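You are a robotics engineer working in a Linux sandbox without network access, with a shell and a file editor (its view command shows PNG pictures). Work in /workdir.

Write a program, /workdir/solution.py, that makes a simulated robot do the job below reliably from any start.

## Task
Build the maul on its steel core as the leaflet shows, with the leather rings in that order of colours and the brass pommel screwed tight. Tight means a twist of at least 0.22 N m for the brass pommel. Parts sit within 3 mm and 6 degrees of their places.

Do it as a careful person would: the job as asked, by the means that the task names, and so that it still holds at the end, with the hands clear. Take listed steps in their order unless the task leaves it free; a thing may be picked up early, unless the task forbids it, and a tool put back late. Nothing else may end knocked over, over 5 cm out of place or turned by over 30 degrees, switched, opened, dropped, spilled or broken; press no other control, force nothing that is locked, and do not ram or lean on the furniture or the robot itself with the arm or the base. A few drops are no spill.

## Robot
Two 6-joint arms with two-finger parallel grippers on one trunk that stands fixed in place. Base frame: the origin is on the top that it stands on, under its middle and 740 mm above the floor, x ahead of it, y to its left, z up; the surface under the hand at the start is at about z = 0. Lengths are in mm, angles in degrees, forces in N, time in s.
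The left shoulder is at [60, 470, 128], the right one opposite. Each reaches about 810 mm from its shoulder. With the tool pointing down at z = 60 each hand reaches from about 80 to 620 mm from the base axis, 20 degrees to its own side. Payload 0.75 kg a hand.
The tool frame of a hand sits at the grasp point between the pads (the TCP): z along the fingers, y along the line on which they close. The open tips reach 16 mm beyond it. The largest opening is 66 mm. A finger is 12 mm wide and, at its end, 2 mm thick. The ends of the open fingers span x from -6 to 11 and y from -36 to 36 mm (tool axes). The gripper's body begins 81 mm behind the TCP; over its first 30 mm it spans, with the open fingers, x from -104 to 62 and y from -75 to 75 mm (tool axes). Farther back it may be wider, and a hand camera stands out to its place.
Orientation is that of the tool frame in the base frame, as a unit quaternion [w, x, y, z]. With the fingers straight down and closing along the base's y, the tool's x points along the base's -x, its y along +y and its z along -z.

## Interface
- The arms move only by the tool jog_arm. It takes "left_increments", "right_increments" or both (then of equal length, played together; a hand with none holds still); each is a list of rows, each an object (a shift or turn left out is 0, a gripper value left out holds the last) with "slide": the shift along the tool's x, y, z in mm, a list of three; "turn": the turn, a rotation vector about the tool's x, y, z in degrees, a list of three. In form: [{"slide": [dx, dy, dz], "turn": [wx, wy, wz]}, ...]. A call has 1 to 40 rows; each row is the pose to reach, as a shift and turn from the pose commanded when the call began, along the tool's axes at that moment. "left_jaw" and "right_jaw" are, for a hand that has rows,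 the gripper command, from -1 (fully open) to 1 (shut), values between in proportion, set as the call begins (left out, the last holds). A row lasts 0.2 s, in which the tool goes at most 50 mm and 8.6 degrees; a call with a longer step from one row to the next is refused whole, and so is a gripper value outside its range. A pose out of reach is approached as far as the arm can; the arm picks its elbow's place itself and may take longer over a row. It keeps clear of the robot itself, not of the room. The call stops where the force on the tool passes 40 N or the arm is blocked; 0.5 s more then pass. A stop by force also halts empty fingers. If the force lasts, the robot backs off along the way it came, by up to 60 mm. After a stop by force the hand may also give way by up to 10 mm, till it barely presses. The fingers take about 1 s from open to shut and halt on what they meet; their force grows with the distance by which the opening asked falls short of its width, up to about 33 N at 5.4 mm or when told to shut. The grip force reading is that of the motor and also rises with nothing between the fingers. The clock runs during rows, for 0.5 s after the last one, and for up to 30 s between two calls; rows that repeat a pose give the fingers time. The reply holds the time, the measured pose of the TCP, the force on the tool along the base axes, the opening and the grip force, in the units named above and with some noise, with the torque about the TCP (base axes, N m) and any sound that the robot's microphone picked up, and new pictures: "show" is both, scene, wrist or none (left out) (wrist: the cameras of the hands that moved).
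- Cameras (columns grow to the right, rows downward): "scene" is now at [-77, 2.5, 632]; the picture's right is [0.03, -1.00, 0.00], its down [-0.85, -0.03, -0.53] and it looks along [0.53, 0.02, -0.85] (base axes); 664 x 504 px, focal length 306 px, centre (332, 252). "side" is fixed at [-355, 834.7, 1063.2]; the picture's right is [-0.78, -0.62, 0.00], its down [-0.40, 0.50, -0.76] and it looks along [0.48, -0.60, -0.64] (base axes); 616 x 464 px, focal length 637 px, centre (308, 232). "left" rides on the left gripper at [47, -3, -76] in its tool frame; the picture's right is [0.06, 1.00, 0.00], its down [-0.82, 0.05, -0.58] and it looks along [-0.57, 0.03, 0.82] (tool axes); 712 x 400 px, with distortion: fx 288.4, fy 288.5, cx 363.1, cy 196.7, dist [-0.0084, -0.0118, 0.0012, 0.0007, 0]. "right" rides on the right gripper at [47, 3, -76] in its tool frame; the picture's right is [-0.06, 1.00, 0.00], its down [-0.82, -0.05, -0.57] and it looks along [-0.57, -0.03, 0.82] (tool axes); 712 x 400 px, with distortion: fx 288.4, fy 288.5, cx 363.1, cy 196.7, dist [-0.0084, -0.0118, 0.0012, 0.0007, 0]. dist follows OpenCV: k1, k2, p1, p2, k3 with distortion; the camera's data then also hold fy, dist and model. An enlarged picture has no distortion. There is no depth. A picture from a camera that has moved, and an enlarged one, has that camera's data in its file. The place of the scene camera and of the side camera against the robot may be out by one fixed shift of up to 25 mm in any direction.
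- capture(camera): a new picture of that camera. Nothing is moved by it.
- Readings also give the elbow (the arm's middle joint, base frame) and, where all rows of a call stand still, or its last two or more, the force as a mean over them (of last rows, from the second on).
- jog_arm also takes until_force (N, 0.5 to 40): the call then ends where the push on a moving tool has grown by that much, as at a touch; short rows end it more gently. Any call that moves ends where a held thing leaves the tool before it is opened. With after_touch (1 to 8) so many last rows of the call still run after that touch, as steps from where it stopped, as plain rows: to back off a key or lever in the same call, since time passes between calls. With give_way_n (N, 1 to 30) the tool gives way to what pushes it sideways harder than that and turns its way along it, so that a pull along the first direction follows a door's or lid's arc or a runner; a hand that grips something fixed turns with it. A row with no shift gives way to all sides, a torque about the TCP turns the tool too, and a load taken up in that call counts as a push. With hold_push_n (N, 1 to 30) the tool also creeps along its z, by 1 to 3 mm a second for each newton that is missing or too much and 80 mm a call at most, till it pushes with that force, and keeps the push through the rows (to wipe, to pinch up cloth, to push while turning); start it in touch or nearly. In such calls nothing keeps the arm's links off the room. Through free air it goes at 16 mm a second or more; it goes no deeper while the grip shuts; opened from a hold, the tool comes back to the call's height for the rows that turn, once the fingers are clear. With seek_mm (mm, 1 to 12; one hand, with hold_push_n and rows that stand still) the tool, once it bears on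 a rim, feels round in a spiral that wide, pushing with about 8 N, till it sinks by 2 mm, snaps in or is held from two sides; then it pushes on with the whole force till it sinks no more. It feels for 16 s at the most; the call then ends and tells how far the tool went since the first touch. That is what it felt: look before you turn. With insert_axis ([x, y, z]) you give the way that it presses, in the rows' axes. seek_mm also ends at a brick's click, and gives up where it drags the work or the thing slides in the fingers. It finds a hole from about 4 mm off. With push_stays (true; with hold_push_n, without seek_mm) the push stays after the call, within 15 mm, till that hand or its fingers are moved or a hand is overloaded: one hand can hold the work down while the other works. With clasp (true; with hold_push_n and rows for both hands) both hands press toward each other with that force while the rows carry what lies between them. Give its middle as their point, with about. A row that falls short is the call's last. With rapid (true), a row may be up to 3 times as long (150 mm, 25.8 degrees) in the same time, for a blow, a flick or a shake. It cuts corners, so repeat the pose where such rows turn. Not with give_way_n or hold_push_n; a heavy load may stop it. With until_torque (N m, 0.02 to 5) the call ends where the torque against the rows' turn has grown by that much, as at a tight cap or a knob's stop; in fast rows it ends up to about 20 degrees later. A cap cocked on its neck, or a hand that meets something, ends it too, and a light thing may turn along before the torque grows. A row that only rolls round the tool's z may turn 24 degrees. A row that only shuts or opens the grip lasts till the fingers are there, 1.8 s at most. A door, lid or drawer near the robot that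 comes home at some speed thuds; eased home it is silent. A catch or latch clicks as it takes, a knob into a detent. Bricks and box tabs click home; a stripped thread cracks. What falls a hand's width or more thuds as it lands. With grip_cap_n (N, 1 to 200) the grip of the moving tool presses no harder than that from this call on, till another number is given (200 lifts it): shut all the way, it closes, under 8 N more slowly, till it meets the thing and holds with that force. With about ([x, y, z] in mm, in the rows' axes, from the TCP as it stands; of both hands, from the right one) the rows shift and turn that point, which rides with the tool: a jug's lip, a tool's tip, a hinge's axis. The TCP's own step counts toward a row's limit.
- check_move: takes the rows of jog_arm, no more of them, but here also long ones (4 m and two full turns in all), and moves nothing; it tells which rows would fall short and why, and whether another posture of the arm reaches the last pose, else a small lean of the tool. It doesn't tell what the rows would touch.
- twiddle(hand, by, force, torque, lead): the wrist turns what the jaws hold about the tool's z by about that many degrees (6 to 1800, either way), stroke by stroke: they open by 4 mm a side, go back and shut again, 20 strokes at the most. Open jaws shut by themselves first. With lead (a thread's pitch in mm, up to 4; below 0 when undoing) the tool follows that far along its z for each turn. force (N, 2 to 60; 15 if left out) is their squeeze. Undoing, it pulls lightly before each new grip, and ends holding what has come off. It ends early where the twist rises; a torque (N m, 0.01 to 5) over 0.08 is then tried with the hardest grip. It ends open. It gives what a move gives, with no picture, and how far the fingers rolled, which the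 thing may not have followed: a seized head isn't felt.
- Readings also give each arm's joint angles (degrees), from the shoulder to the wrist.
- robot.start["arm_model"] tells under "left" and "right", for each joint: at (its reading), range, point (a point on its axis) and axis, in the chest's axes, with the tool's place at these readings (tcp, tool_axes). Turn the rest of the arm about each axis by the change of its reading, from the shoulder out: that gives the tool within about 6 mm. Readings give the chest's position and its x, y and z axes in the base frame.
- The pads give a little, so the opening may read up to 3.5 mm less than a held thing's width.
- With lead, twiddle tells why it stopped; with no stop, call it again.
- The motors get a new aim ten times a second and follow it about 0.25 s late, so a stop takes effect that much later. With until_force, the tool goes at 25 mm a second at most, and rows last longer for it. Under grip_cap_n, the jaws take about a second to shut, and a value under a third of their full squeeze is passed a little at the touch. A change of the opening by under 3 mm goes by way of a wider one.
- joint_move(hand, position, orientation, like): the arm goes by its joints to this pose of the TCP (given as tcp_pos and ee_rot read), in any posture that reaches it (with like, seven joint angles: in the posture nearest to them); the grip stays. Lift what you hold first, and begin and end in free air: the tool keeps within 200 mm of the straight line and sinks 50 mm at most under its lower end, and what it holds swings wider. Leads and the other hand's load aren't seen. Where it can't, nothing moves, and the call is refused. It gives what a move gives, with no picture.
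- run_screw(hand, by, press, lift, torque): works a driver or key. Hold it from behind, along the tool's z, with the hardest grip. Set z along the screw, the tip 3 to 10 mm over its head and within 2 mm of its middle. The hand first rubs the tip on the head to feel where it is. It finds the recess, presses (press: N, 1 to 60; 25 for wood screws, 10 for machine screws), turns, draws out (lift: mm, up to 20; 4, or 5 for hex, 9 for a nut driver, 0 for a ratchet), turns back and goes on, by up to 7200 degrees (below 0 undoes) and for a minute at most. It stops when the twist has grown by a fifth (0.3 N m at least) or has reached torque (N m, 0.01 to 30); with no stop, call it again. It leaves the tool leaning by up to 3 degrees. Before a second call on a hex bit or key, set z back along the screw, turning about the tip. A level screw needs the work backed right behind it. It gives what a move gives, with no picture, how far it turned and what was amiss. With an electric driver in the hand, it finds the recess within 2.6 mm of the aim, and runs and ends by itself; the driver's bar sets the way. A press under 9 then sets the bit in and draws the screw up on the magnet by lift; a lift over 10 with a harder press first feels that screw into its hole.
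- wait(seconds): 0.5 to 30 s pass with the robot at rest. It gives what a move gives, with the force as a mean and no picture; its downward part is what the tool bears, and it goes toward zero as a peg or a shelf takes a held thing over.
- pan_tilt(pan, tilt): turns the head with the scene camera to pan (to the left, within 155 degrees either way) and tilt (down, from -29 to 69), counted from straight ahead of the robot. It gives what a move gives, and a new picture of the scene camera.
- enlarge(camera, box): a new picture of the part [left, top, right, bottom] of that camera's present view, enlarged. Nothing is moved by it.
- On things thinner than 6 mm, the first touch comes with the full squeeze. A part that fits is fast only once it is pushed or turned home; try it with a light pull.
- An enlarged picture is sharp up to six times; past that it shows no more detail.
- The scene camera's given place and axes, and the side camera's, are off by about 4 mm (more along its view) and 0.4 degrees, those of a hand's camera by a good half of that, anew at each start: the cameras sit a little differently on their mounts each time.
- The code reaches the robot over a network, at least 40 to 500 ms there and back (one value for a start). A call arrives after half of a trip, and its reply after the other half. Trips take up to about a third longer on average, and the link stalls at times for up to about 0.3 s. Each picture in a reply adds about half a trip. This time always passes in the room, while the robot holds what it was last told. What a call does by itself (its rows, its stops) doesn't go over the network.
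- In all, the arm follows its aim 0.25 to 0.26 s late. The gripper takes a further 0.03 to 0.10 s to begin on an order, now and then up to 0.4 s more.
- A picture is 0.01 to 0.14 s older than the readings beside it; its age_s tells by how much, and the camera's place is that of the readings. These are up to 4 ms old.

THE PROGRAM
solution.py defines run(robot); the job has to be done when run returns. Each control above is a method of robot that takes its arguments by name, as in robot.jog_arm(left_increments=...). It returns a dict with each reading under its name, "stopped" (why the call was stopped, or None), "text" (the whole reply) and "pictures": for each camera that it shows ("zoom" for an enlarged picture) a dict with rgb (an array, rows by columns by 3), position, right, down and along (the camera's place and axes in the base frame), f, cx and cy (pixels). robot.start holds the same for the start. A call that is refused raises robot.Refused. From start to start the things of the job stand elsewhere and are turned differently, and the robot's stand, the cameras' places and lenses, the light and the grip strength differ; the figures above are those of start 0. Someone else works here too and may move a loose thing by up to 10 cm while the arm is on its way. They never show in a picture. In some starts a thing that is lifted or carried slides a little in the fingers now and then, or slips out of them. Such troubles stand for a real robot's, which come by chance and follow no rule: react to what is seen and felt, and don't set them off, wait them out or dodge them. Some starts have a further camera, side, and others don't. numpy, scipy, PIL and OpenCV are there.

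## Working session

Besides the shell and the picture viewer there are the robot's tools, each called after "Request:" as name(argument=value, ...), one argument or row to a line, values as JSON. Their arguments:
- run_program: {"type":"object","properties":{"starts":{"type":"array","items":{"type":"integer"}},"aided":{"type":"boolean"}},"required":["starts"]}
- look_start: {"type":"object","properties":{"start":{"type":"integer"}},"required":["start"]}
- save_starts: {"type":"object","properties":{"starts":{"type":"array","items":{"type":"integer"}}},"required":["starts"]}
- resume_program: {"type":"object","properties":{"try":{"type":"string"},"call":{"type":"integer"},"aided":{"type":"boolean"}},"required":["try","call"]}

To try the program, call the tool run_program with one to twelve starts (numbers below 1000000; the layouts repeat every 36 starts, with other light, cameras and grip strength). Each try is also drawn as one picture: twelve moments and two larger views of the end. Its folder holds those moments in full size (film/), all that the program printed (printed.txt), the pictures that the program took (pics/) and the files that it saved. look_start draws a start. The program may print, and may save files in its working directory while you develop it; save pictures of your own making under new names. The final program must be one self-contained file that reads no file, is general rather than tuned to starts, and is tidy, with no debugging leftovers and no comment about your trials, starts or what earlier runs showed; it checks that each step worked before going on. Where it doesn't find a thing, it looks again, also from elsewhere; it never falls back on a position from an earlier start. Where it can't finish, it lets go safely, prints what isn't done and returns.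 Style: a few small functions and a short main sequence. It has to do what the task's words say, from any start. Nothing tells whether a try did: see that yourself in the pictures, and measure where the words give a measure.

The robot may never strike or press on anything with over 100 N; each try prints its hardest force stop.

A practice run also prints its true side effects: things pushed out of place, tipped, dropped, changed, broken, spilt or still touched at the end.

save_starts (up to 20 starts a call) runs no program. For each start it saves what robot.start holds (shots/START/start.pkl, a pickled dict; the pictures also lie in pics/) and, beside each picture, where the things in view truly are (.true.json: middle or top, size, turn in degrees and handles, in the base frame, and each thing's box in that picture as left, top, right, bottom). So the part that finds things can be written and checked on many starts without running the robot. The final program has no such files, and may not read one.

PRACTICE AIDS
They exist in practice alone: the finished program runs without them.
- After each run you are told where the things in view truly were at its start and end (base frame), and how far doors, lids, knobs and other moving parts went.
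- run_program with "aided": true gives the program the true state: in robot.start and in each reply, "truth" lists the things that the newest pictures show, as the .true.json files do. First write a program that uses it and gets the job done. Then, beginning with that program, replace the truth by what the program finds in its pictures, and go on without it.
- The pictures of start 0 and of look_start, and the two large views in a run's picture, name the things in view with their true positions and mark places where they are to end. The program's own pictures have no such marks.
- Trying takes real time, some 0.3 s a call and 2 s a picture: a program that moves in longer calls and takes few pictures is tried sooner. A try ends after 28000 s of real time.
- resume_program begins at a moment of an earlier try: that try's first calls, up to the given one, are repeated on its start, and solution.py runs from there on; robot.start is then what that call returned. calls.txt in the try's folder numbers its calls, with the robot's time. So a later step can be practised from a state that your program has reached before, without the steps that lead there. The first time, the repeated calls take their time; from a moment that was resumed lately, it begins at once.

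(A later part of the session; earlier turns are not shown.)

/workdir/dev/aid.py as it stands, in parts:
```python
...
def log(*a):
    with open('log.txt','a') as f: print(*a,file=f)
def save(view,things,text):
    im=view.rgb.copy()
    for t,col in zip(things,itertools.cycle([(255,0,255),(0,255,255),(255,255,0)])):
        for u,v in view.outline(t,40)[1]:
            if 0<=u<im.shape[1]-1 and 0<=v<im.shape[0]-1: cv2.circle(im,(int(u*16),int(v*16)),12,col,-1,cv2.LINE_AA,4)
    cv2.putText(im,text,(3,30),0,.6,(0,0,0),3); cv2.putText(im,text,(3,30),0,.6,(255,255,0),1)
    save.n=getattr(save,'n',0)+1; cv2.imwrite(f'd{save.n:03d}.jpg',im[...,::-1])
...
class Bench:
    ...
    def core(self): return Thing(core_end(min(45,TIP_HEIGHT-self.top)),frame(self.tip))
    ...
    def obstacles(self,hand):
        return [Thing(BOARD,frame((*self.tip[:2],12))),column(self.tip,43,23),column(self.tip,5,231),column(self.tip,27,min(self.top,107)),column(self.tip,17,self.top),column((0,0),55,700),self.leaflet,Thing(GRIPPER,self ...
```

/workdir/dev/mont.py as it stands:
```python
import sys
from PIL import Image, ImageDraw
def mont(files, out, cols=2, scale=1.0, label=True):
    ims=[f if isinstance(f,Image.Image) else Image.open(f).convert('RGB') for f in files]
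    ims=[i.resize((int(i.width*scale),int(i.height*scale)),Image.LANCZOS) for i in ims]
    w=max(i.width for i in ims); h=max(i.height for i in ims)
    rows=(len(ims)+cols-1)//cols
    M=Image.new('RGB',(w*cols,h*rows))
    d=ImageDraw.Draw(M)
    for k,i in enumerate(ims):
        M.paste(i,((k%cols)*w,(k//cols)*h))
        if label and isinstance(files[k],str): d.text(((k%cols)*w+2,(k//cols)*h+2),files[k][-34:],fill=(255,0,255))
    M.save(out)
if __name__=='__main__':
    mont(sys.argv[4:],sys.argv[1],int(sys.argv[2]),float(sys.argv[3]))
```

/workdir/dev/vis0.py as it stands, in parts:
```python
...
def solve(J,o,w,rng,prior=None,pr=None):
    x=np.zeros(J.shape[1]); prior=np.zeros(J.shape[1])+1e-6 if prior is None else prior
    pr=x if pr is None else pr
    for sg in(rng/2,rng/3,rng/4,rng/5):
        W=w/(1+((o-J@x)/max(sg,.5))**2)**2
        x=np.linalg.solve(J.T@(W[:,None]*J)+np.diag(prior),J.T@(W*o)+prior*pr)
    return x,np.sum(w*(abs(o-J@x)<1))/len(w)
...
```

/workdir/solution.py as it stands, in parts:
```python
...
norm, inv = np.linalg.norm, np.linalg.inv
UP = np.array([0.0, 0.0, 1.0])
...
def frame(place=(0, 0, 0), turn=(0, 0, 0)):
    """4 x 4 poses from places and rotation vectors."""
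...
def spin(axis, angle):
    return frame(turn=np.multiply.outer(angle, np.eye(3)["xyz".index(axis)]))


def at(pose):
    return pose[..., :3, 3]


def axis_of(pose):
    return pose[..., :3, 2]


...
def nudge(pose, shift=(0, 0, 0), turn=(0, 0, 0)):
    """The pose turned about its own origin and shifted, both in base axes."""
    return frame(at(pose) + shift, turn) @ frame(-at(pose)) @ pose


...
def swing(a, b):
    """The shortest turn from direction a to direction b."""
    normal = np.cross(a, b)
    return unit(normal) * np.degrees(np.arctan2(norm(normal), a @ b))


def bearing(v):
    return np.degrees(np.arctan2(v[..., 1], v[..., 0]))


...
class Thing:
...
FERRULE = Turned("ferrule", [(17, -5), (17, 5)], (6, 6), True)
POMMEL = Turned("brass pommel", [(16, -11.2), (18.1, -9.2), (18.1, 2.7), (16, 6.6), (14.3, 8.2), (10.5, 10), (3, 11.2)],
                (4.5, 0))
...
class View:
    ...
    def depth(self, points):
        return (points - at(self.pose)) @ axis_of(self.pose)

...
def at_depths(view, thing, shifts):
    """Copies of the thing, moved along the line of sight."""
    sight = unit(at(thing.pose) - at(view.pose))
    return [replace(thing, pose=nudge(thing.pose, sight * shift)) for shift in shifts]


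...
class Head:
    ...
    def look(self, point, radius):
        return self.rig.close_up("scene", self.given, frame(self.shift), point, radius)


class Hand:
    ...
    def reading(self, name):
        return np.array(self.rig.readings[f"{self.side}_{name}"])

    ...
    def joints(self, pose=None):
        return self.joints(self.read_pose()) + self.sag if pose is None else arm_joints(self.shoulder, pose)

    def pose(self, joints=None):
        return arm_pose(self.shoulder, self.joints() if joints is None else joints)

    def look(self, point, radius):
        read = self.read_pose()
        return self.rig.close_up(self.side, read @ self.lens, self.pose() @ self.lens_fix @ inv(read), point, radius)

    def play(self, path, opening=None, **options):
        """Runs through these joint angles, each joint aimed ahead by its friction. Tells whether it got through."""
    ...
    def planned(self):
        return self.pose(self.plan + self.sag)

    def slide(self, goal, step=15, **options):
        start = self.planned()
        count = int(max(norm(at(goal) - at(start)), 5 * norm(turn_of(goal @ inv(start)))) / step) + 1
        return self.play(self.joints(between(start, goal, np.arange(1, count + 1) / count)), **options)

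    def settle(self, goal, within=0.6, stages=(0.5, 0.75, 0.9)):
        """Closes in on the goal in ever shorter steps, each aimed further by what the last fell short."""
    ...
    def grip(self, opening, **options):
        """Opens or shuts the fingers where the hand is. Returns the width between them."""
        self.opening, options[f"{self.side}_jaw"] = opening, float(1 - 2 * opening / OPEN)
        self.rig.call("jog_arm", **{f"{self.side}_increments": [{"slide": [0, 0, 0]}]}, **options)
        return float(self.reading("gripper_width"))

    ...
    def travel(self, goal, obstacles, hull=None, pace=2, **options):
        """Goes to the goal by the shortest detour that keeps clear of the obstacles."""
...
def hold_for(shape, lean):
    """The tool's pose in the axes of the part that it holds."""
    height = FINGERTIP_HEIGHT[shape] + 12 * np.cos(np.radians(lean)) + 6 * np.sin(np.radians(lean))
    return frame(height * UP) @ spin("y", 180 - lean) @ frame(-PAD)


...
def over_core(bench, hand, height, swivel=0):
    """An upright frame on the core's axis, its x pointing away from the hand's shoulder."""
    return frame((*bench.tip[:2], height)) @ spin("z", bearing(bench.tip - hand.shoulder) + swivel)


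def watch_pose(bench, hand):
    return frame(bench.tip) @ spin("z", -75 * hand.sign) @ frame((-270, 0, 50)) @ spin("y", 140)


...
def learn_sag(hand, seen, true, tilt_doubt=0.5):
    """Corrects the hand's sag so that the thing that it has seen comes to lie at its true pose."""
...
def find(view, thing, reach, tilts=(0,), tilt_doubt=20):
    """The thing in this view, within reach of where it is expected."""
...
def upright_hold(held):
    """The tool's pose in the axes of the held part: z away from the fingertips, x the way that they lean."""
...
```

```bash
cd /workdir && cat src/60_work.py; cat dev/aid.py dev/e1.py dev/e3.py
```

```text
# ---------------------------------------------------------------- handling

FINGERTIP_HEIGHT = {HEAD: 5, GUARD: -5.3, RING: -5, FERRULE: -3.3, POMMEL: -8}  # above the part's middle
LEAN = 35  # between the fingers and the axis of the part, so that the core passes by the hand


def hold_for(shape, lean):
    """The tool's pose in the axes of the part that it holds."""
    height = FINGERTIP_HEIGHT[shape] + 12 * np.cos(np.radians(lean)) + 6 * np.sin(np.radians(lean))
    return frame(height * UP) @ spin("y", 180 - lean) @ frame(-PAD)


def opening_for(shape):
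    return min(OPEN, 2 * shape.radius + 18)


def backed_off(pose, distance):
    return nudge(pose, distance * unit(UP - axis_of(pose)))


def over_core(bench, hand, height, swivel=0):
    """An upright frame on the core's axis, its x pointing away from the hand's shoulder."""
    return frame((*bench.tip[:2], height)) @ spin("z", bearing(bench.tip - hand.shoulder) + swivel)


def watch_pose(bench, hand):
    return frame(bench.tip) @ spin("z", -75 * hand.sign) @ frame((-270, 0, 50)) @ spin("y", 140)


def find_fingers(hand):
    """Corrects the place of the hand's camera by where it shows the open fingertips."""
    view = hand.look(carry(hand.pose(), 12 * UP)[0], 32)
    guesses = at_depths(view, Thing(FINGERS, hand.pose()), range(-8, 9, 2))
    found = best(fit([view], guess, (5, 5, 5, 0.1, 0.1, 0.1)) for guess in search(view, guesses, 10, 0.6)[:2])
    if found.score < 0.5:
        raise Setback(f"the {hand.side} camera does not show its fingertips")
    hand.lens_fix = inv(found.pose) @ hand.pose()


def learn_sag(hand, seen, true, tilt_doubt=0.5):
    """Corrects the hand's sag so that the thing that it has seen comes to lie at its true pose."""
    held = inv(hand.pose()) @ seen.pose
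    upward = np.sign(axis_of(seen.pose) @ axis_of(true)) * axis_of(true)
    spread, noise = np.diag([1, 1, 1, 2, 2, 2]), np.diag([0.01] * 3 + [tilt_doubt ** 2] * 3)
    noise[3:, 3:] += 4 * seen.doubt[3:, 3:]
    for _ in range(2):
        poses = hand.pose(hand.joints() + np.vstack([np.zeros(6), 0.1 * np.eye(6)])) @ held
        misses = np.c_[at(true) - at(poses), np.degrees(np.cross(axis_of(poses), upward))]
        rates = 10 * (misses[0] - misses[1:]).T
        hand.sag = hand.sag + spread @ rates.T @ np.linalg.solve(rates @ spread @ rates.T + noise, misses[0])
        noise[3:, 3:] *= 100


def find(view, thing, reach, tilts=(0,), tilt_doubt=20):
    """The thing in this view, within reach of where it is expected."""
    across = view.pose[:3, 0], np.cross(view.pose[:3, 0], axis_of(thing.pose))
    depths = np.linspace(-1, 1, 7) * (0.6 * reach + 0.03 * view.depth(at(thing.pose)))
    guesses = [guess for angles in itertools.product(tilts, tilts)
               for guess in at_depths(view, replace(thing, pose=nudge(thing.pose, turn=np.dot(angles, across))), depths)]
    matches = search(view, guesses, reach, 0.5)[:16]
    return best(fit([view], match, (20, 20, 20) + (tilt_doubt,) * 3) for match in matches)


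def plan_grasp(bench, part):
    """The hand and the tool pose that take the part best."""
    shape, options = part.shape, []
    hull = hand_hull(opening_for(shape))
    for hand, lean, flip in itertools.product(bench.hands, (LEAN, 25, 45, 15, 55, 65), (0, 180)[:1 + shape.either_way]):
        if options and -abs(lean - LEAN) / 5 + 4 < max(option[0] for option in options):
            continue
        goals = part.pose @ spin("x", flip) @ spin("z", np.arange(0, 360, 10)) @ hold_for(shape, lean)
        goals = goals[axis_of(goals)[:, 2] < -0.4]
        above = over_core(bench, hand, TIP_HEIGHT + 25 + shape.half) @ hold_for(shape, lean)
        if not len(goals) or hand.joints(above)[2] < JOINT_RANGE[0, 2] + 8:
            continue
        joints = hand.joints(np.array([backed_off(goals, distance) for distance in (0, 15, 45)]))
        gaps = hand.clearance(joints, hull, bench.obstacles(hand)).min(axis=0)
        room = hand.clearance(joints, hull[hull[:, 2] < -20], bench.obstacles(hand)).min(axis=0)
        strain = abs(joints[0, :, 3]) / 25 + abs(joints[0, :, 5]) / 60 + np.maximum(25 - joints[0, :, 4], 0) / 3
        strain += np.maximum(70 - joints[0, :, 2], 0) / 4
        merit = np.minimum(room, 12) / 3 - strain - abs(lean - LEAN) / 5 + 10 * np.minimum(gaps - 1, 0)
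        options.append((merit.max(), hand, goals[merit.argmax()], gaps[merit.argmax()]))
    _, hand, goal, gap = max(options, key=lambda option: option[0], default=(0, None, None, -99))
    if gap < -3:
        raise Setback(f"no hand can take the {shape.name} where it lies")
    return hand, goal


def sight_part(hand, part, reach):
    view = hand.look(at(part.pose), np.hypot(part.shape.radius, part.shape.half) + reach)
    return find(view, part, reach, (-4, 0, 4))


def pick(bench, part):
    hand, goal = plan_grasp(bench, part)
    hand.sag = hand.table_sag
    hand.travel(backed_off(goal, 45), bench.obstacles(hand), opening=opening_for(part.shape))
    for reach, distance in ((20, 18), (6, 0)):
        seen = sight_part(hand, part, reach)
        if seen.score < 0.3:
            raise Setback(f"the {part.shape.name} is not where it was")
        learn_sag(hand, seen, part.pose, 3 if part.shape is POMMEL else 1)
        hand.settle(backed_off(goal, distance), np.array([1.2, 1.2, 0.8]) + distance / 5, (0.5, 0.8))
    hand.table_sag = hand.sag
    held = replace(part, pose=inv(hand.pose()) @ part.pose)
    width = hand.grip(0)
    hand.slide(backed_off(goal, 45))
    bench.parts.remove(part)
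    return hand, held


def upright_hold(held):
    """The tool's pose in the axes of the held part: z away from the fingertips, x the way that they lean."""
    z = -axis_of(held) * np.sign(held[2, 2] + held[0, 2])
    x = unit(np.cross((0, 1, 0), z))
    pose = frame(at(held))
    pose[:3, :3] = np.transpose([x, np.cross(z, x), z])
    return inv(pose)


def load_hull(held):
    rim = carry(spin("z", np.arange(0, 360, 30)), grid([held.shape.radius], [0], np.linspace(-1, 1, 4) * held.shape.half))
    return np.vstack([hand_hull(2 * held.shape.radius), carry(held.pose, rim.reshape(-1, 3))])


def sight_over_core(bench, hand, held):
    """The pose of the held part, from how two cameras show it against the core's tip."""
    part = replace(held, pose=hand.pose() @ held.pose)
    middle = (at(part.pose) + bench.tip) / 2 + (held.shape.half - 35) / 2 * UP
    rays, normals, eyes = [], [], []
    for camera in bench.other(hand), bench.head if held.shape is HEAD else hand:
        view = camera.look(middle, norm(at(part.pose) - middle) + held.shape.half + 12)
        mark = Thing(FERRULE, frame((*bench.tip[:2], 215))) if held.shape is POMMEL and camera is hand else bench.core()
        tip, seen = find(view, mark, 10, tilt_doubt=1.5), find(view, part, 12, (-3, 0, 3), 4)
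        save(view, [seen, tip], f'over {seen.score:.2f} {tip.score:.2f}'); log('  tip', at(tip.pose) - bench.tip, swing(UP, axis_of(tip.pose)), round(tip.score, 2), 'part', at(seen.pose) - at(part.pose), swing(UP, axis_of(seen.pose)), round(seen.score, 2))
        if tip.score < 0.35 or seen.score < 0.25:
            raise Setback(f"the {held.shape.name} does not show over the core")
        tip, = at_depths(view, tip, [view.depth(at(mark.pose)) - view.depth(at(tip.pose))])
        fix = frame(at(mark.pose), swing(axis_of(tip.pose), UP)) @ frame(-at(tip.pose))
        eyes.append(at(fix @ view.pose))
        rays.append(at(fix @ seen.pose) - eyes[-1])
        normals.append(np.cross(rays[-1], axis_of(fix @ seen.pose)))
    axis = np.cross(*normals)
    normals.append(np.cross(normals[0], rays[0]))
    place = np.linalg.solve(normals, np.sum(np.multiply(normals, eyes + eyes[:1]), axis=1))
    return frame(place, swing(UP, axis * axis[2]))


def thread(bench, hand, held):
    """Slides the held part down the core and lets go of it."""
    def goal(height):
        return over_core(bench, hand, height + held.shape.half) @ upright_hold(held.pose)

    hand.sag = hand.core_sag
    hand.travel(goal(TIP_HEIGHT + 55) @ frame((0, 5, 0)), bench.obstacles(hand), load_hull(held))
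    hand.settle(goal(TIP_HEIGHT + 26) @ frame((0, 2, 0)), 3, (0.4, 0.7))
    seen = sight_over_core(bench, hand, held)
    log('over', at(seen) - bench.tip, at(seen) - at(hand.pose() @ held.pose), swing(UP, axis_of(seen)), [(t['centre'] - bench.tip, t['tilt']) for t in bench.rig.readings['truth'] if t['centre'][2] > 235])
    held = replace(held, pose=inv(hand.pose()) @ seen)
    hand.settle(goal(TIP_HEIGHT + 3), (0.5, 0.5, 2))
    save(bench.other(hand).look(bench.tip, 30), [], 'near')
    log('near', at(hand.pose()) - at(hand.planned()), [(t['centre'] - bench.tip, t['tilt']) for t in bench.rig.readings['truth'] if t['centre'][2] > 230])
    if held.shape is POMMEL: return held
    hand.slide(goal(TIP_HEIGHT - 18), 4)
    log('in', at(hand.pose()) - at(hand.planned()))
    low = max(bench.top + 1.5, 118 - at(goal(0))[2])
    hand.settle(goal(low), (3, 3, 1.5), (0.3, 0.6, 0.85))
    log('low', low + held.shape.half, at(hand.pose()) - at(hand.planned()), hand.bias)
    save(bench.other(hand).look(at(goal(low)), 50), [replace(held, pose=hand.pose() @ held.pose)], 'low')
    log([(t['centre'], t['tilt']) for t in bench.rig.readings['truth'] if norm(t['centre'][:2] - bench.tip[:2]) < 30])
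    hand.grip(opening_for(held.shape))
    bench.top += 2 * held.shape.half
    hand.slide(nudge(hand.planned(), 25 * UP - 70 * over_core(bench, hand, 0)[:3, 0]))


import pickle, time
np.set_printoptions(precision=1, suppress=True, linewidth=220)
def log(*a):
    with open('log.txt','a') as f: print(*a,file=f)
def save(view,things,text):
    im=view.rgb.copy()
    for t,col in zip(things,itertools.cycle([(255,0,255),(0,255,255),(255,255,0)])):
        for u,v in view.outline(t,40)[1]:
            if 0<=u<im.shape[1]-1 and 0<=v<im.shape[0]-1: cv2.circle(im,(int(u*16),int(v*16)),12,col,-1,cv2.LINE_AA,4)
    cv2.putText(im,text,(3,30),0,.6,(0,0,0),3); cv2.putText(im,text,(3,30),0,.6,(255,255,0),1)
    save.n=getattr(save,'n',0)+1; cv2.imwrite(f'd{save.n:03d}.jpg',im[...,::-1])
SHP={'maul head':HEAD,'brass guard':GUARD,'leather grip ring':RING,'ferrule':FERRULE,'brass pommel':POMMEL}
class Bench:
    def __init__(self,robot):
        self.rig=Rig(robot); self.hands=[Hand(self.rig,s) for s in('left','right')]
        tr=robot.start['truth']
        c=[t for t in tr if t['name']=='maul core'][0]['centre']; self.tip=np.array([c[0],c[1],231.])
        self.parts=[Thing(SHP[t['name']],frame(t['centre'])) for t in tr if t['name'] in SHP]
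        self.top=SEAT; self.head=Head(self.rig)
        l=[t for t in tr if t['name']=='leaflet'][0]
        self.leaflet=Thing(LEAFLET,frame((*l['centre'][:2],0))@spin('z',l['yaw'])@frame((0,-96,0))@spin('x',63.2))
    def core(self): return Thing(core_end(min(45,TIP_HEIGHT-self.top)),frame(self.tip))
    def other(self,hand): return [h for h in self.hands if h is not hand][0]
    def obstacles(self,hand):
        return [Thing(BOARD,frame((*self.tip[:2],12))),column(self.tip,43,23),column(self.tip,5,231),column(self.tip,27,min(self.top,107)),column(self.tip,17,self.top),column((0,0),55,700),self.leaflet,Thing(GRIPPER,self.other(hand).pose())]+self.parts
def run(robot):
    b=Bench(robot); rig=b.rig; V=[]
    oc=rig.call
    def call(c,**k):
        r=oc(c,**k)
        if c=='jog_arm':
            h=[x for x in b.hands if x.side+'_increments' in k][0]
            log('   ',r['t'],h.side,len(k[h.side+'_increments']),at(h.pose()),h.reading('wrist_force'),h.reading('gripper_width'),h.reading('finger_force'),r['stopped'] or '',[x for x in r['text'].split('\n') if 'sound' in x] or '')
        return r
    rig.call=call
    ocu=rig.close_up
    def cu(*a):
        v=ocu(*a); V.append((a[0],v.rgb,v.pose,v.focal,v.centre,rig.readings['truth'])); cu.last=v; return v
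    rig.close_up=cu
    global sight_part
    osp=sight_part
    def sight_part(hand,part,reach):
        r=osp(hand,part,reach); log('sight',len(V)-1,part.shape.name,at(r.pose)-at(part.pose),swing(axis_of(part.pose),axis_of(r.pose)),round(r.score,2)); save(cu.last,[r],'sight'); return r
    try:
        b.head.turn(0,58)
        for h in b.hands:
            find_fingers(h); log('lens',at(h.lens_fix))
            h.travel(watch_pose(b,h),b.obstacles(h))
        v=b.head.look(b.tip,60); t=find(v,b.core(),35,tilt_doubt=.3); save(v,[t],'scene'); t,=at_depths(v,t,[(at(t.pose)[2]-231)/.68]); b.head.shift=b.tip-at(t.pose); log('scene',b.head.shift,t.score)
        for h in b.hands:
            h.travel(over_core(b,h,TIP_HEIGHT+35)@hold_for(RING,LEAN),b.obstacles(h))
            v=h.look(b.tip-15*UP,50); t=find(v,b.core(),25,(-3,0,3),2); log('core',at(t.pose)-b.tip,swing(UP,axis_of(t.pose)),t.score); save(v,[t],'core'); learn_sag(h,t,frame(b.tip)); log('sag',h.sag)
            h.core_sag=h.table_sag=h.sag
            h.travel(watch_pose(b,h),b.obstacles(h))
            v=h.look(b.tip-15*UP,50); t=find(v,b.core(),25,(-3,0,3),2); log('watch',at(t.pose)-b.tip,swing(UP,axis_of(t.pose)),t.score); save(v,[t],'watch'); t,=at_depths(v,t,[v.depth(b.tip)-v.depth(at(t.pose))]); learn_sag(h,t,frame(b.tip)); h.watch_sag=h.sag
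        for part in list(b.parts):
            log('PICK',part.shape.name)
            try: h,held=pick(b,part)
            except Setback as e:
                log('SETBACK',e)
                for h in b.hands: h.sag=h.watch_sag; h.travel(watch_pose(b,h),b.obstacles(h))
                tr=[t for t in rig.call('capture',camera='scene')['truth'] if SHP.get(t['name']) is part.shape and norm(t['centre'][:2]-b.tip[:2])>10 and min(norm(t['centre']-at(p.pose)) for p in b.parts)>5]
                part.pose=frame(tr[0]['centre']); h,held=pick(b,part)
            a=sight_part(h,replace(held,pose=h.pose()@held.pose),8); held=replace(held,pose=inv(h.pose())@a.pose)
            held=thread(b,h,held)
            if part.shape is POMMEL: break
            h.sag=h.watch_sag
            h.travel(watch_pose(b,h),b.obstacles(h))
        log('STATE',[(x.side,x.sag.tolist(),x.core_sag.tolist(),x.watch_sag.tolist(),at(x.lens_fix).tolist(),x.aim.tolist(),x.plan.tolist()) for x in b.hands],held.pose.tolist(),b.head.shift.tolist())
    finally: pickle.dump(V,open('views.pkl','wb'))
def run(robot):
    st0=robot.start
    pics={c:robot.capture(camera=c)['pictures'][c] for c in('left','right','scene')}
    r=robot.wait(seconds=.5)
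    robot.start=dict(st0,**r); robot.start['pictures']=pics
    robot.start.setdefault('arm_model',{s:{'point':[0,[60,470*k,0]]} for s,k in(('left',1),('right',-1))})
    b=Bench(robot); rig=b.rig; V=[]; b.top=220; b.parts=[]
    h,o=b.hands
    def T(n): return ([t for t in rig.readings['truth'] if t['name']==n] or [dict(centre=np.zeros(3),yaw=0,tilt=0)])[0]
    oc=rig.call
    def call(c,**k):
        r=oc(c,**k)
        if c=='jog_arm':
            p=T('brass pommel')
            log('   ',r['t'],len(k['left_increments']),at(h.pose())-at(h.planned()),h.reading('wrist_force'),r['left_ft_torque'],h.reading('gripper_width'),'P',p['centre']-b.tip,p['yaw'],p['tilt'],'C',T('maul core')['yaw'],T('maul core')['tilt'],T('maul kit board')['centre'][:2],r['stopped'] or '',[x for x in r['text'].split('\n') if 'sound' in x] or '')
        return r
    rig.call=call
    h.lens_fix=frame((2.6,-.5,-3.1)); o.lens_fix=frame((0,1,.3)); h.sag=np.array([1.2,.2,-.1,-.3,2.3,-.6]); o.sag=np.array([-1.1,.3,-.4,.8,1.3,.9])
    v=o.look(b.tip,40); t=find(v,Thing(FERRULE,frame(b.tip-16*UP)),20); t,=at_depths(v,t,[v.depth(b.tip-16*UP)-v.depth(at(t.pose))]); learn_sag(o,t,frame(b.tip-16*UP))
    held=Thing(POMMEL,inv(hold_for(POMMEL,25))); h.aim=nudge(h.aim,-8*UP)
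    def goal(height,sw=0): return over_core(b,h,height+POMMEL.half,sw)@upright_hold(held.pose)
    h.slide(goal(231+55)); h.settle(goal(231+28),3,(.4,.7))
    seen=sight_over_core(b,h,held); log('over',at(seen)-b.tip,swing(UP,axis_of(seen)))
    held=replace(held,pose=inv(h.pose())@seen); log('held',at(held.pose),at(inv(hold_for(POMMEL,LEAN))))
    h.settle(goal(231+3),(.4,.4,2))
    def pic(t): save(o.look(b.tip,25),[],t)
    pic('near')
    h.slide(goal(231-8),2); pic('touch')
    def arc(a0,a1,z,st=7,**k):
        return h.play(h.joints(np.array([goal(z,a) for a in np.linspace(a0,a1,int(abs(a1-a0)/st)+2)[1:]])),**k)
    arc(0,-50,231-6)
    h.grip(48)
    z=228; held=Thing(POMMEL,inv(hold_for(POMMEL,LEAN))); h.slide(goal(z,-50)); a=-50
    def now(): return (bearing(axis_of(h.pose()))-bearing(b.tip-h.shoulder))
    for k in range(30):
        arc(a,55,z); arc(55,50,z)
        h.grip(0)
        ok=arc(50,-50,z,until_torque=0.25); a=now(); log('stroke',k,ok,a)
        z=max(z-.35,222)
        if not ok and k>12: break
        h.grip(48)
    pic('stopped'); h.grip(48); pic('open'); log(rig.readings['truth'])
    arc(a,40,z); arc(40,35,z); h.grip(0)
    for a in range(35,-30,-2):
        arc(a,a-2,z)
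        if 'crack' in rig.readings['text']: break
    h.grip(48); pic('end')
```

```bash
cd /workdir && head -40 runs/015_start3/log.txt | cut -c1-260; ls runs/015_start3 | head -40
```

```text
    407.3 2 [-3.2  5.1 24.2] [-13.5  20.8 -17.5] [-0.15, -0.19, 0.06] 35.8 P [-2.  5. 89.] 23.0 1 C -90.0 0 [360.0, 5.0]  
    408.5 2 [-1.   2.8 18.2] [ 15.2 -27.6  15.1] [0.27, 0.06, 0.04] 35.8 P [ 0.  3. 72.] 23.0 1 C -90.0 0 [360.0, 5.0]  
    409.5 2 [ 0.4  1.1 15.3] [ 16.4 -25.8  14.1] [0.23, 0.22, -0.04] 35.8 P [ 1.  1. 61.] 23.0 1 C -90.0 0 [360.0, 5.0]  
    410.5 2 [ 0.5 -0.5  9.1] [ 10.3 -14.6   2.5] [-0.22, -0.18, -0.02] 35.8 P [ 1. -1. 47.] 23.0 2 C -90.0 0 [360.0, 5.0]  
    411.4 1 [ 0.5 -0.9  2.7] [ 16.9 -26.9  12.7] [0.26, 0.11, -0.06] 35.8 P [ 1. -1. 41.] 23.0 2 C -90.0 0 [360.0, 5.0]  
  tip [ 2.2  8.6 -1.7] [-0.  -0.1  0. ] 0.73 part [-0.9 -4.8  0.1] [-0.1  1.4  0. ] 0.7
  tip [ -0.5  -1.5 -17.1] [ 0.1 -0.6  0. ] 0.67 part [-0.  -0.4 -1.5] [ 1.2  1.2 -0. ] 0.61
over [ 1.7  0.2 41. ] [ 0.5  1.4 -0. ]
held [5.4 1.6 9.6] [5.5 0.  8.3]
    413.9 2 [-0.7 -2.   3.3] [ 16.  -25.9   9.9] [0.25, 0.24, -0.03] 35.8 P [ 0. -3. 30.] 22.0 1 C -90.0 0 [360.0, 5.0]  
    414.8 1 [-0.7 -1.2 -0.2] [ 15.7 -25.3   9.1] [0.19, 0.25, -0.01] 35.8 P [-1. -3. 20.] 22.0 1 C -90.0 0 [360.0, 5.0]  
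    415.6 1 [-0.3  0.5  0.6] [ 15.1 -23.7   9.3] [0.21, 0.27, -0.01] 35.8 P [ 0. -1. 17.] 22.0 1 C -90.0 0 [360.0, 5.0]  
    416.4 1 [-0.   0.6  0.5] [ 15.  -23.1   7.8] [0.21, 0.29, -0.04] 35.8 P [ 0. -1. 15.] 22.0 1 C -90.0 0 [360.0, 5.0]  
    417.3 1 [-0.   0.7  0.7] [  9.7 -14.8   3.1] [0.18, 0.19, -0.02] 35.8 P [ 0. -1. 15.] 22.0 1 C -90.0 0 [360.0, 5.0]  
    418.1 1 [0.2 0.6 1.1] [ 13.9 -23.2   7.3] [0.27, 0.28, -0.01] 35.8 P [ 0. -1. 15.] 22.0 1 C -90.0 0 [360.0, 5.0]  
    420.2 6 [ 0.4 -0.2  8.2] [ 12.9 -19.1  11.2] [0.29, 0.26, -0.05] 35.8 P [ 0. -3. 11.] 22.0 1 C -90.0 0 [360.0, 5.0]  
    422.7 8 [ 0.7 -0.1  6.4] [-17.2  20.1 -12.1] [-0.1, -0.22, 0.13] 35.8 P [-2. -1. 11.] -28.0 1 C -90.0 0 [360.0, 5.0]  
    423.7 1 [1.1 0.2 6.6] [-9.9 10.1 -4.4] [0.11, -0.05, 0.03] 47.8 P [-4. -2. 10.] -31.0 15 C -90.0 0 [360.0, 5.0]  
    425.3 4 [ 1.5 -0.2  0.3] [ 11.5 -14.2   1.9] [0.06, -0.17, 0.1] 47.8 P [-4. -2. 10.] -31.0 15 C -90.0 0 [360.0, 5.0]  
    429.2 16 [-1.  -0.3  6.2] [-7.5 22.8 -9.6] [-0.21, 0.05, -0.19] 47.8 P [-4. -2. 10.] -31.0 15 C -90.0 0 [360.0, 5.0]  
    430.0 1 [-0.7 -1.7  1.4] [  9.3 -26.    8.4] [0.22, -0.04, 0.16] 47.8 P [-4. -2. 10.] -31.0 15 C -90.0 0 [360.0, 5.0]  
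    431.6 1 [1.7 0.7 5.6] [ 1.8 -6.8  3.2] [0.24, 0.0, 0.15] 0.0 P [-18.   5.   9.] -30.0 5 C -90.0 5 [360.0, 5.0] stopped in row 1 (left hand): the held thing left the tool; the commanded pose is now the measured one 
    435.3 15 [ 2.  -2.6  5.8] [-14.4  13.6  -4.1] [-0.02, -0.16, 0.18] 0.0 P [-16.  17.   9.] -30.0 6 C -90.0 6 [360.0, 5.0]  
stroke 0 True -47.19583971852404
    436.7 1 [8.4 0.  6.4] [-9.2 10.6 -1.7] [-0.03, -0.14, 0.22] 47.3 P [-33.  26.   8.] -30.0 11 C -90.0 11 [359.0, 5.0]  
    440.6 16 [ 2.2 -2.5 -1.7] [-7.8 23.  -9.4] [-0.2, 0.07, -0.13] 47.8 P [-31.  23.   9.] -53.0 10 C -90.0 10 [359.0, 5.0]  
    441.4 1 [ 1.7 -2.6 -7.6] [  9.  -25.5   7.5] [0.19, -0.03, 0.13] 47.8 P [-31.  23.   9.] -53.0 10 C -90.0 10 [359.0, 5.0]  
    442.8 1 [ 2.  -1.3 -7.3] [  9.9 -25.1   7.3] [0.21, 0.26, 0.14] 0.0 P [-30.  22.   9.] -54.0 9 C -90.0 9 [359.0, 5.0]  
    446.4 15 [ 4.2 -1.2 -2.4] [-15.7  15.4  -9.3] [-0.03, -0.19, 0.16] 0.0 P [-30.  22.   9.] -54.0 9 C -90.0 9 [359.0, 5.0]  
stroke 1 True -47.54024776613555
    447.9 1 [ 9.   0.7 -1.7] [-4.3  6.3 -1.6] [-0.08, -0.15, 0.15] 48.1 P [-39.  27.   8.] -54.0 12 C -91.0 12 [358.0, 6.0]  
    451.7 16 [ 2.1 -2.3 -1.9] [-7.  22.4 -9. ] [-0.21, 0.01, -0.14] 48.3 P [-40.  22.   8.] -83.0 11 C -90.0 11 [358.0, 6.0]  
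    452.5 1 [ 2.  -3.6 -7.2] [  9.5 -26.4   8.2] [0.23, -0.02, 0.2] 48.3 P [-40.  22.   8.] -83.0 11 C -90.0 11 [358.0, 6.0]  
    454.0 1 [ 2.2 -2.9 -7.1] [  9.9 -27.4   8.2] [0.23, 0.24, 0.09] 0.0 P [-40.  22.   8.] -83.0 11 C -90.0 11 [358.0, 6.0]  
    457.7 15 [ 4.  -1.5 -1.3] [-17.2  17.4  -9.6] [-0.07, -0.2, 0.21] 0.0 P [-40.  22.   8.] -83.0 11 C -90.0 11 [358.0, 6.0]  
stroke 2 True -48.161636917486746
    459.1 1 [ 6.5 -0.9 -0.8] [-7.1  9.4 -2.7] [0.08, -0.09, 0.05] 48.0 P [-42.  24.   8.] -82.0 12 C -90.0 12 [358.0, 6.0]  
    463.0 16 [ 1.7 -2.7 -2.7] [-7.9 22.4 -8.3] [-0.18, 0.07, -0.16] 48.1 P [-47.  19.   8.] -108.0 13 C -90.0 13 [358.0, 6.0]  
    463.8 1 [ 1.2 -2.5 -7.8] [  9.  -26.4   7.2] [0.24, 0.01, 0.16] 48.1 P [-47.  19.   8.] -108.0 13 C -90.0 13 [358.0, 6.0]  
    465.2 1 [ 0.7 -1.8 -8.4] [ 1.8 -3.7 -4.5] [-0.22, -0.19, -0.11] 0.0 P [-47.  19.   8.] -108.0 13 C -90.0 13 [358.0, 6.0]  
calls.txt
d001.jpg
d002.jpg
d003.jpg
d004.jpg
d005.jpg
d006.jpg
d007.jpg
film
film.png
log.txt
pics
printed.txt
solution.py
```

```bash
cd /workdir && cat runs/014_start3/printed.txt | cut -c1-400 | head; sed -n 1,40p runs/014_start3/log.txt | cut -c1-200; grep -n -A12 "PICK head" runs/013_start3/log.txt | cut -c1-160 | tail -3; grep -E " 5[2-4]\.[0-9] " runs/013_start3/log.txt | head -3 | cut -c1-160; python3 dev/mont.py tmp/m.png 2 0.8 runs/015_start3/d00{1,2,3,4}.jpg
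```

```text
    407.9 5 [-2.4  2.9 11.5] [ 12.6 -22.3   9.9] [0.31, 0.04, 0.06] 35.8 P [ 0.  1. 76.] 23.0 10 C -90.0 0 [360.0, 5.0]  
    408.9 2 [-2.   3.2 11.5] [ 13.3 -22.    9.7] [0.32, 0.1, 0.0] 35.8 P [ 0.  1. 65.] 23.0 10 C -90.0 0 [360.0, 5.0]  
    409.9 2 [-1.8  3.3 16.8] [  9.  -13.6   9.2] [0.18, 0.26, 0.02] 35.8 P [ 0.  1. 62.] 22.0 10 C -90.0 0 [360.0, 5.0]  
    410.9 2 [-0.8  3.3 23.3] [ 2.8 -3.4  6.6] [0.32, 0.09, 0.03] 35.8 P [ 1.  1. 61.] 22.0 10 C -90.0 0 [360.0, 5.0]  
    411.8 1 [ 0.2  0.4 20. ] [-0.4  0.6  2.1] [0.29, 0.17, -0.01] 35.8 P [ 2. -2. 58.] 22.0 10 C -90.0 0 [360.0, 5.0]  
    412.6 1 [ 0.3 -0.2 15.1] [ 2.  -2.2  5.2] [0.27, 0.24, -0.03] 35.8 P [ 2. -3. 53.] 22.0 10 C -90.0 0 [360.0, 5.0]  
  tip [ 4.8 17.8 -3.8] [ 0.  0. -0.] 0.74 part [-0.3 -6.6 -0.4] [-8.5 -5.   0. ] 0.74
  tip [  0.4  -1.2 -17.4] [ 0.  -0.6  0. ] 0.72 part [ 0.1 -0.8 -1. ] [-8.8 -3.2  0. ] 0.71
over [ 2.1 -1.6 53.2] [-11.2  -4.3   0. ]
held [ 4.6  0.7 10.3] [5.5 0.  8.3]
    416.0 4 [ 2.4 -7.1 -7.5] [-8.7 16.5 -9.4] [-0.29, 0.01, -0.02] 35.8 P [ 3. -9. 19.] 22.0 3 C -90.0 0 [360.0, 5.0]  
    417.1 2 [-0.  -1.3 -1.7] [-10.2  19.6 -12.6] [-0.31, -0.02, -0.07] 35.8 P [ 0. -2. 19.] 22.0 1 C -90.0 0 [360.0, 5.0]  
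    417.9 1 [-0.3 -0.3 -0.8] [-11.2  20.4 -13.6] [-0.3, -0.06, -0.06] 35.8 P [ 0. -1. 17.] 22.0 2 C -90.0 0 [360.0, 5.0]  
    418.7 1 [-0.2 -0.4  0.3] [-11.7  21.7 -13.2] [-0.29, -0.03, -0.08] 35.8 P [ 0. -1. 15.] 22.0 3 C -90.0 0 [360.0, 5.0]  
    419.6 1 [-0.1 -0.4  0.3] [-7.9 12.8 -6.5] [0.14, 0.16, 0.02] 35.8 P [ 0. -1. 15.] 22.0 3 C -90.0 0 [360.0, 5.0]  
    420.4 1 [-0.1 -0.5  0.2] [-3.1  6.1 -0.5] [0.2, 0.26, -0.01] 35.8 P [ 0. -1. 15.] 22.0 3 C -90.0 0 [360.0, 5.0]  
    422.4 6 [-0.3 -0.4  3.8] [ 11.8 -19.6  11.9] [0.19, 0.45, -0.03] 35.4 P [-1. -1.  8.] 20.0 0 C -91.0 0 [360.0, 5.0]  
    424.3 5 [0.  0.2 2.3] [-12.3  17.1  -9.5] [-0.19, -0.06, 0.11] 35.3 P [-1.  0.  7.] -7.0 0 C -92.0 0 [360.0, 5.0]  
    425.9 5 [0.8 0.2 2.3] [-16.   17.7 -10.2] [-0.19, -0.35, 0.16] 35.2 P [0. 1. 7.] -33.0 0 C -92.0 0 [360.0, 5.0]  
    427.1 1 [1.1 0.1 0.8] [-16.8  20.1 -12.5] [-0.31, -0.09, 0.03] 50.2 P [0. 0. 7.] -33.0 0 C -92.0 0 [360.0, 5.0]  
    428.2 1 [ 1.8 -0.6 -5.1] [ 19.8 -23.2   9.7] [0.15, 0.2, -0.14] 50.2 P [0. 0. 7.] -33.0 0 C -92.0 0 [360.0, 5.0]  
see -45 [ 0.4  2.  -0.9] [ 5.  -1.   5.6] 0.5745057
    430.9 8 [ 0.2 -0.3 -4. ] [-1.5  3.1 -7.8] [-0.21, 0.03, -0.02] 50.2 P [0. 0. 7.] -33.0 0 C -92.0 0 [360.0, 5.0]  
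see 0 [-2.1  2.  -0.7] [6.1 0.1 6.3] 0.60559845
    433.9 9 [-0.9 -0.1  0.9] [-10.1  25.7 -12.5] [-0.2, -0.02, -0.13] 50.2 P [0. 0. 7.] -33.0 0 C -92.0 0 [360.0, 5.0]  
see 50 [-1.9 -0.2 -2.6] [ 7.2  0.4 13.2] 0.597286
    435.1 1 [ 0.3 -0.4 -6.8] [ 12.9 -29.8  11.6] [0.23, 0.06, 0.17] 50.2 P [0. 0. 7.] -33.0 0 C -92.0 0 [360.0, 5.0]  
    436.3 1 [-0.2  0.1 -6.9] [-4.2  7.4 -6.4] [-0.45, -0.27, -0.06] 36.6 P [-1.  0.  7.] -33.0 0 C -92.0 0 [360.0, 5.0]  
    437.8 4 [ 0.4 -0.2 -5.2] [ 12.1 -25.9   9.4] [0.23, 0.03, 0.15] 36.6 P [0. 0. 7.] -56.0 0 C -92.0 0 [360.0, 5.0]  
    439.2 4 [ 0.6 -0.3 -4.5] [ 14.1 -23.9   9.9] [0.32, 0.08, 0.07] 36.5 P [0. 0. 7.] -79.0 0 C -92.0 0 [360.0, 5.0]  
    440.6 4 [ 0.3  0.9 -4.4] [-15.6  18.8  -9.1] [-0.19, -0.23, 0.12] 36.5 P [-1.  2.  7.] -101.0 0 C -92.0 0 [360.0, 5.0]  
    442.2 4 [ 1.4 -0.5 -4.1] [-9.3  9.2 -2.9] [0.14, -0.07, 0.07] 36.4 P [0. 1. 7.] -124.0 0 C -92.0 0 [360.0, 5.0]  
    443.2 1 [ 1.8 -0.9 -4. ] [ 0.5 -1.5  2.4] [0.25, 0.18, -0.04] 50.4 P [0. 0. 7.] -124.0 0 C -92.0 0 [360.0, 5.0]  
    447.2 16 [-0.   0.1  0.3] [-10.8  23.5 -12.1] [-0.21, 0.0, -0.13] 50.4 P [0. 0. 7.] -124.0 0 C -92.0 0 [360.0, 5.0]  
    448.1 1 [ 0.7 -1.7 -6.7] [ 13.6 -29.8  11.7] [0.22, 0.02, 0.14] 50.4 P [0. 0. 7.] -124.0 0 C -92.0 0 [360.0, 5.0]  
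    449.3 1 [ 0.9 -1.2 -6. ] [ 10.4 -24.9   8.4] [0.13, 0.07, 0.1] 35.4 P [ 0. -1.  7.] -124.0 0 C -92.0 0 [360.0, 5.0]  
    450.8 4 [ 0.6 -0.6 -4.1] [ 12.  -25.6  10.4] [0.21, 0.01, 0.17] 35.3 P [0. 0. 7.] -146.0 0 C -92.0 0 [360.0, 5.0]  
    452.2 4 [ 0.5 -0.9 -3.3] [ 12.2 -22.5   9.5] [0.23, 0.1, 0.09] 35.3 P [0. 0. 7.] -169.0 0 C -92.0 0 [360.0, 5.0]  
    453.7 4 [ 0.1  0.3 -2.9] [-14.4  19.   -7.5] [-0.22, -0.24, 0.09] 35.1 P [-1.  1.  7.] 169.0 0 C -92.0 0 [360.0, 5.0]  
    455.1 4 [ 0.8  0.6 -2.6] [-16.2  18.8  -6.5] [-0.12, -0.21, 0.16] 35.1 P [0. 2. 7.] 147.0 0 C -92.0 0 [360.0, 5.0]  
26-    33.9 left 1 [344.9 162.2  69.1] [-0.3  0.8  2.9] 53.3 32.5  
27-    35.1 left 3 [339.2 174.3 110.4] [  0.8  -2.2 -11.9] 53.3 32.7  
28-sight 9 head [-0.6  1.3  1.5] [-0.7 -0.3 -0. ] 0.77
    33.9 left 1 [344.9 162.2  69.1] [-0.3  0.8  2.9] 53.3 32.5  
    35.1 left 3 [339.2 174.3 110.4] [  0.8  -2.2 -11.9] 53.3 32.7  
    39.0 left 11 [366.4   4.1 338.4] [-12.7  21.3 -17.2] 53.3 33.0  
```

View /workdir/tmp/m.png

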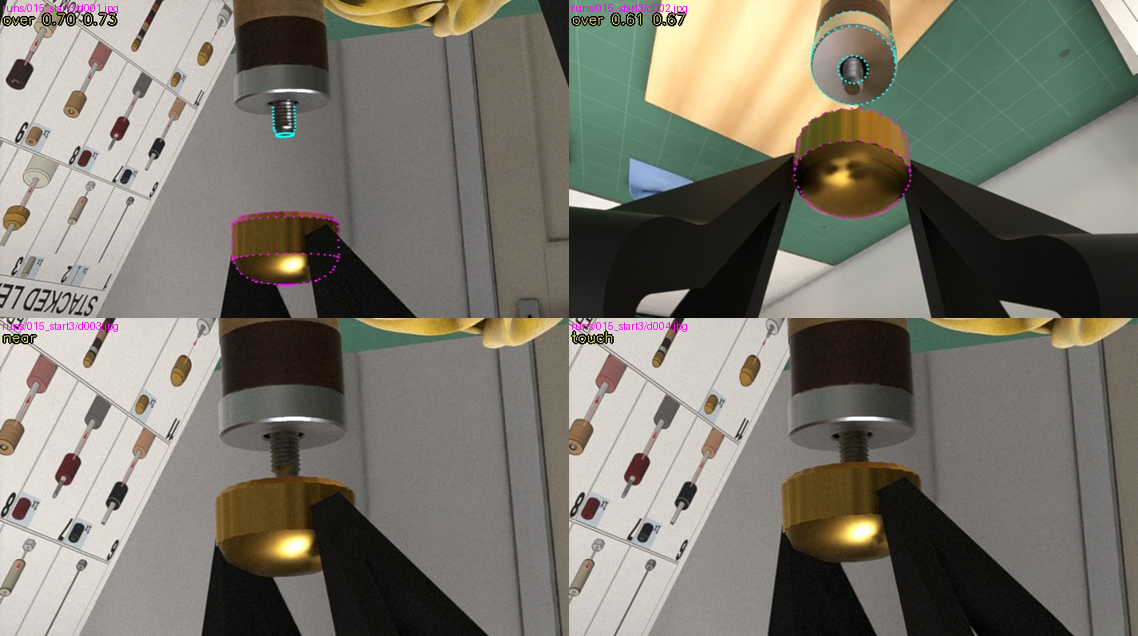

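```bash
cd /workdir && cat > dev/e4.py <<'EOF'
def run(robot):
    st0=robot.start
    pics={c:robot.capture(camera=c)['pictures'][c] for c in('left','right','scene')}
    r=robot.wait(seconds=.5)
    robot.start=dict(st0,**r); robot.start['pictures']=pics
    robot.start.setdefault('arm_model',{s:{'point':[0,[60,470*k,0]]} for s,k in(('left',1),('right',-1))})
    b=Bench(robot); rig=b.rig; V=[]; b.top=220; b.parts=[]
    h,o=b.hands
    def T(n): return ([t for t in rig.readings['truth'] if t['name']==n] or [dict(centre=np.zeros(3),yaw=0,tilt=0)])[0]
    oc=rig.call
    def call(c,**k):
        r=oc(c,**k)
        if c=='jog_arm' and 'left_increments' in k:
            p=T('brass pommel')
            log('   ',r['t'],len(k['left_increments']),at(h.pose())-at(h.planned()),h.reading('wrist_force'),r['left_ft_torque'],h.reading('gripper_width'),h.reading('finger_force'),'P',p['centre']-b.tip,p['yaw'],p['tilt'],'C',T('maul core')['yaw'],T('maul core')['tilt'],T('maul kit board')['yaw'],r['stopped'] or '',[x for x in r['text'].split('\n') if 'sound' in x] or '')
        return r
    rig.call=call
    h.lens_fix=frame((2.6,-.5,-3.1)); o.lens_fix=frame((0,1,.3)); h.sag=np.array([1.2,.2,-.1,-.3,2.3,-.6]); o.sag=np.array([-1.1,.3,-.4,.8,1.3,.9])
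    v=o.look(b.tip,40); t=find(v,Thing(FERRULE,frame(b.tip-16*UP)),20); t,=at_depths(v,t,[v.depth(b.tip-16*UP)-v.depth(at(t.pose))]); learn_sag(o,t,frame(b.tip-16*UP))
    held=Thing(POMMEL,inv(hold_for(POMMEL,25))); h.aim=nudge(h.aim,8*UP)
    def goal(height,sw=0): return over_core(b,h,height+POMMEL.half,sw)@upright_hold(held.pose)
    def close(a): return frame(b.tip)@spin('z',-a*o.sign)@frame((-130,0,-10))@spin('y',140)
    order=[45,105]
    def sight():
        part = replace(held, pose=h.pose() @ held.pose); rays,normals,eyes=[],[],[]
        for a in order:
            if norm(at(o.planned())-at(close(a)))>20: o.travel(close(a),b.obstacles(o))
            view=o.look((at(part.pose)+b.tip)/2,42); mark=b.core()
            tip, seen = find(view, mark, 15, tilt_doubt=1.5), find(view, part, 15, (-3, 0, 3), 4)
            save(view, [seen, tip], f'over {seen.score:.2f} {tip.score:.2f}'); log('  tip', at(tip.pose) - b.tip, swing(UP, axis_of(tip.pose)), round(tip.score, 2), 'part', at(seen.pose) - at(part.pose), swing(UP, axis_of(seen.pose)), round(seen.score, 2))
            tip, = at_depths(view, tip, [view.depth(at(mark.pose)) - view.depth(at(tip.pose))])
            fix = frame(at(mark.pose), swing(axis_of(tip.pose), UP)) @ frame(-at(tip.pose))
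            eyes.append(at(fix @ view.pose)); rays.append(at(fix @ seen.pose) - eyes[-1]); normals.append(np.cross(rays[-1], axis_of(fix @ seen.pose)))
        order.reverse()
        axis = np.cross(*normals); normals.append(np.cross(normals[0], rays[0]))
        place = np.linalg.solve(normals, np.sum(np.multiply(normals, eyes + eyes[:1]), axis=1))
        log('over',np.round(place-b.tip,2).tolist(),swing(UP,axis*axis[2]))
        return frame(place, swing(UP, axis * axis[2]))
    def gap(z):
        v=o.look(b.tip-4*UP,36); out=[]
        for t in Thing(FERRULE,frame(b.tip-16*UP)),Thing(POMMEL,frame((*b.tip[:2],z))):
            s=find(v,t,12,tilt_doubt=2); out.append(s)
        save(v,out,'gap'); sc=[round(s.score,2) for s in out]
        out=[at(at_depths(v,s,[norm(b.tip-at(v.pose))-norm(at(s.pose)-at(v.pose))])[0].pose) for s in out]
        g=out[1][2]-out[0][2]-16.2; log('gap',round(g,2),out[1]-out[0],sc); return g
    h.slide(goal(231+55)); h.settle(goal(231+28),3,(.4,.7))
    held=replace(held,pose=inv(h.pose())@sight())
    for k in range(5):
        h.settle(goal(231+10),(.7,.7,2),(.5,.8))
        held=replace(held,pose=inv(h.pose())@sight())
        h.settle(goal(231+2),(.3,.3,1.5),(.5,.8))
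        h.slide(goal(231-9),2)
        if gap(240)<8.5: break
        h.slide(goal(231+28))
    def arc(g,a0,a1,z,st=7,**k):
        return h.play(h.joints(np.array([g(z,a) for a in np.linspace(a0,a1,int(abs(a1-a0)/st)+2)[1:]])),**k)
    arc(goal,0,-45,231-7)
    h.grip(52); gap(238)
    def sg(z,sw): return over_core(b,h,z,sw)@spin('y',130)@frame((-2.5,0,0))
    def now(): return (bearing(axis_of(h.pose()))-bearing(b.tip-h.shoulder))
    z=236; h.slide(sg(z,-45)); a=-45
    o.travel(watch_pose(b,o),b.obstacles(o))
    for s in(-60,0,60):
        arc(sg,a,s,z); a=s
        v=h.look(b.tip,35); out=[find(v,t,10,tilt_doubt=2) for t in(Thing(FERRULE,frame(b.tip-16*UP)),Thing(POMMEL,frame(b.tip+7*UP)))]; save(v,out,'own'); log('see',s,[(at(t.pose)-b.tip,swing(UP,axis_of(t.pose)),round(t.score,2)) for t in out])
    for k in range(22):
        if k: arc(sg,a,60,z)
        w=h.grip(0,grip_cap_n=12)
        if w<30: h.grip(60); return
        ok=arc(sg,60,-60,z-2,until_torque=0.2); a=now(); log('stroke',k,ok,a)
        z=max(z-.4,229)
        h.grip(52)
        if not ok and gap(232)<1: break
    log(rig.readings['truth'][-3:])
    for cap in(12,200):
        arc(sg,a,55,z); h.grip(0,grip_cap_n=cap); log('cap',cap)
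        for a in range(55,10,-3):
            arc(sg,a,a-3,z)
            if 'crack' in rig.readings['text']: break
        a=now(); h.grip(52); gap(231)
EOF
cat src/*.py dev/aid.py dev/e4.py > solution.py; python3 -c "import solution"
```

```text
(no output)
```

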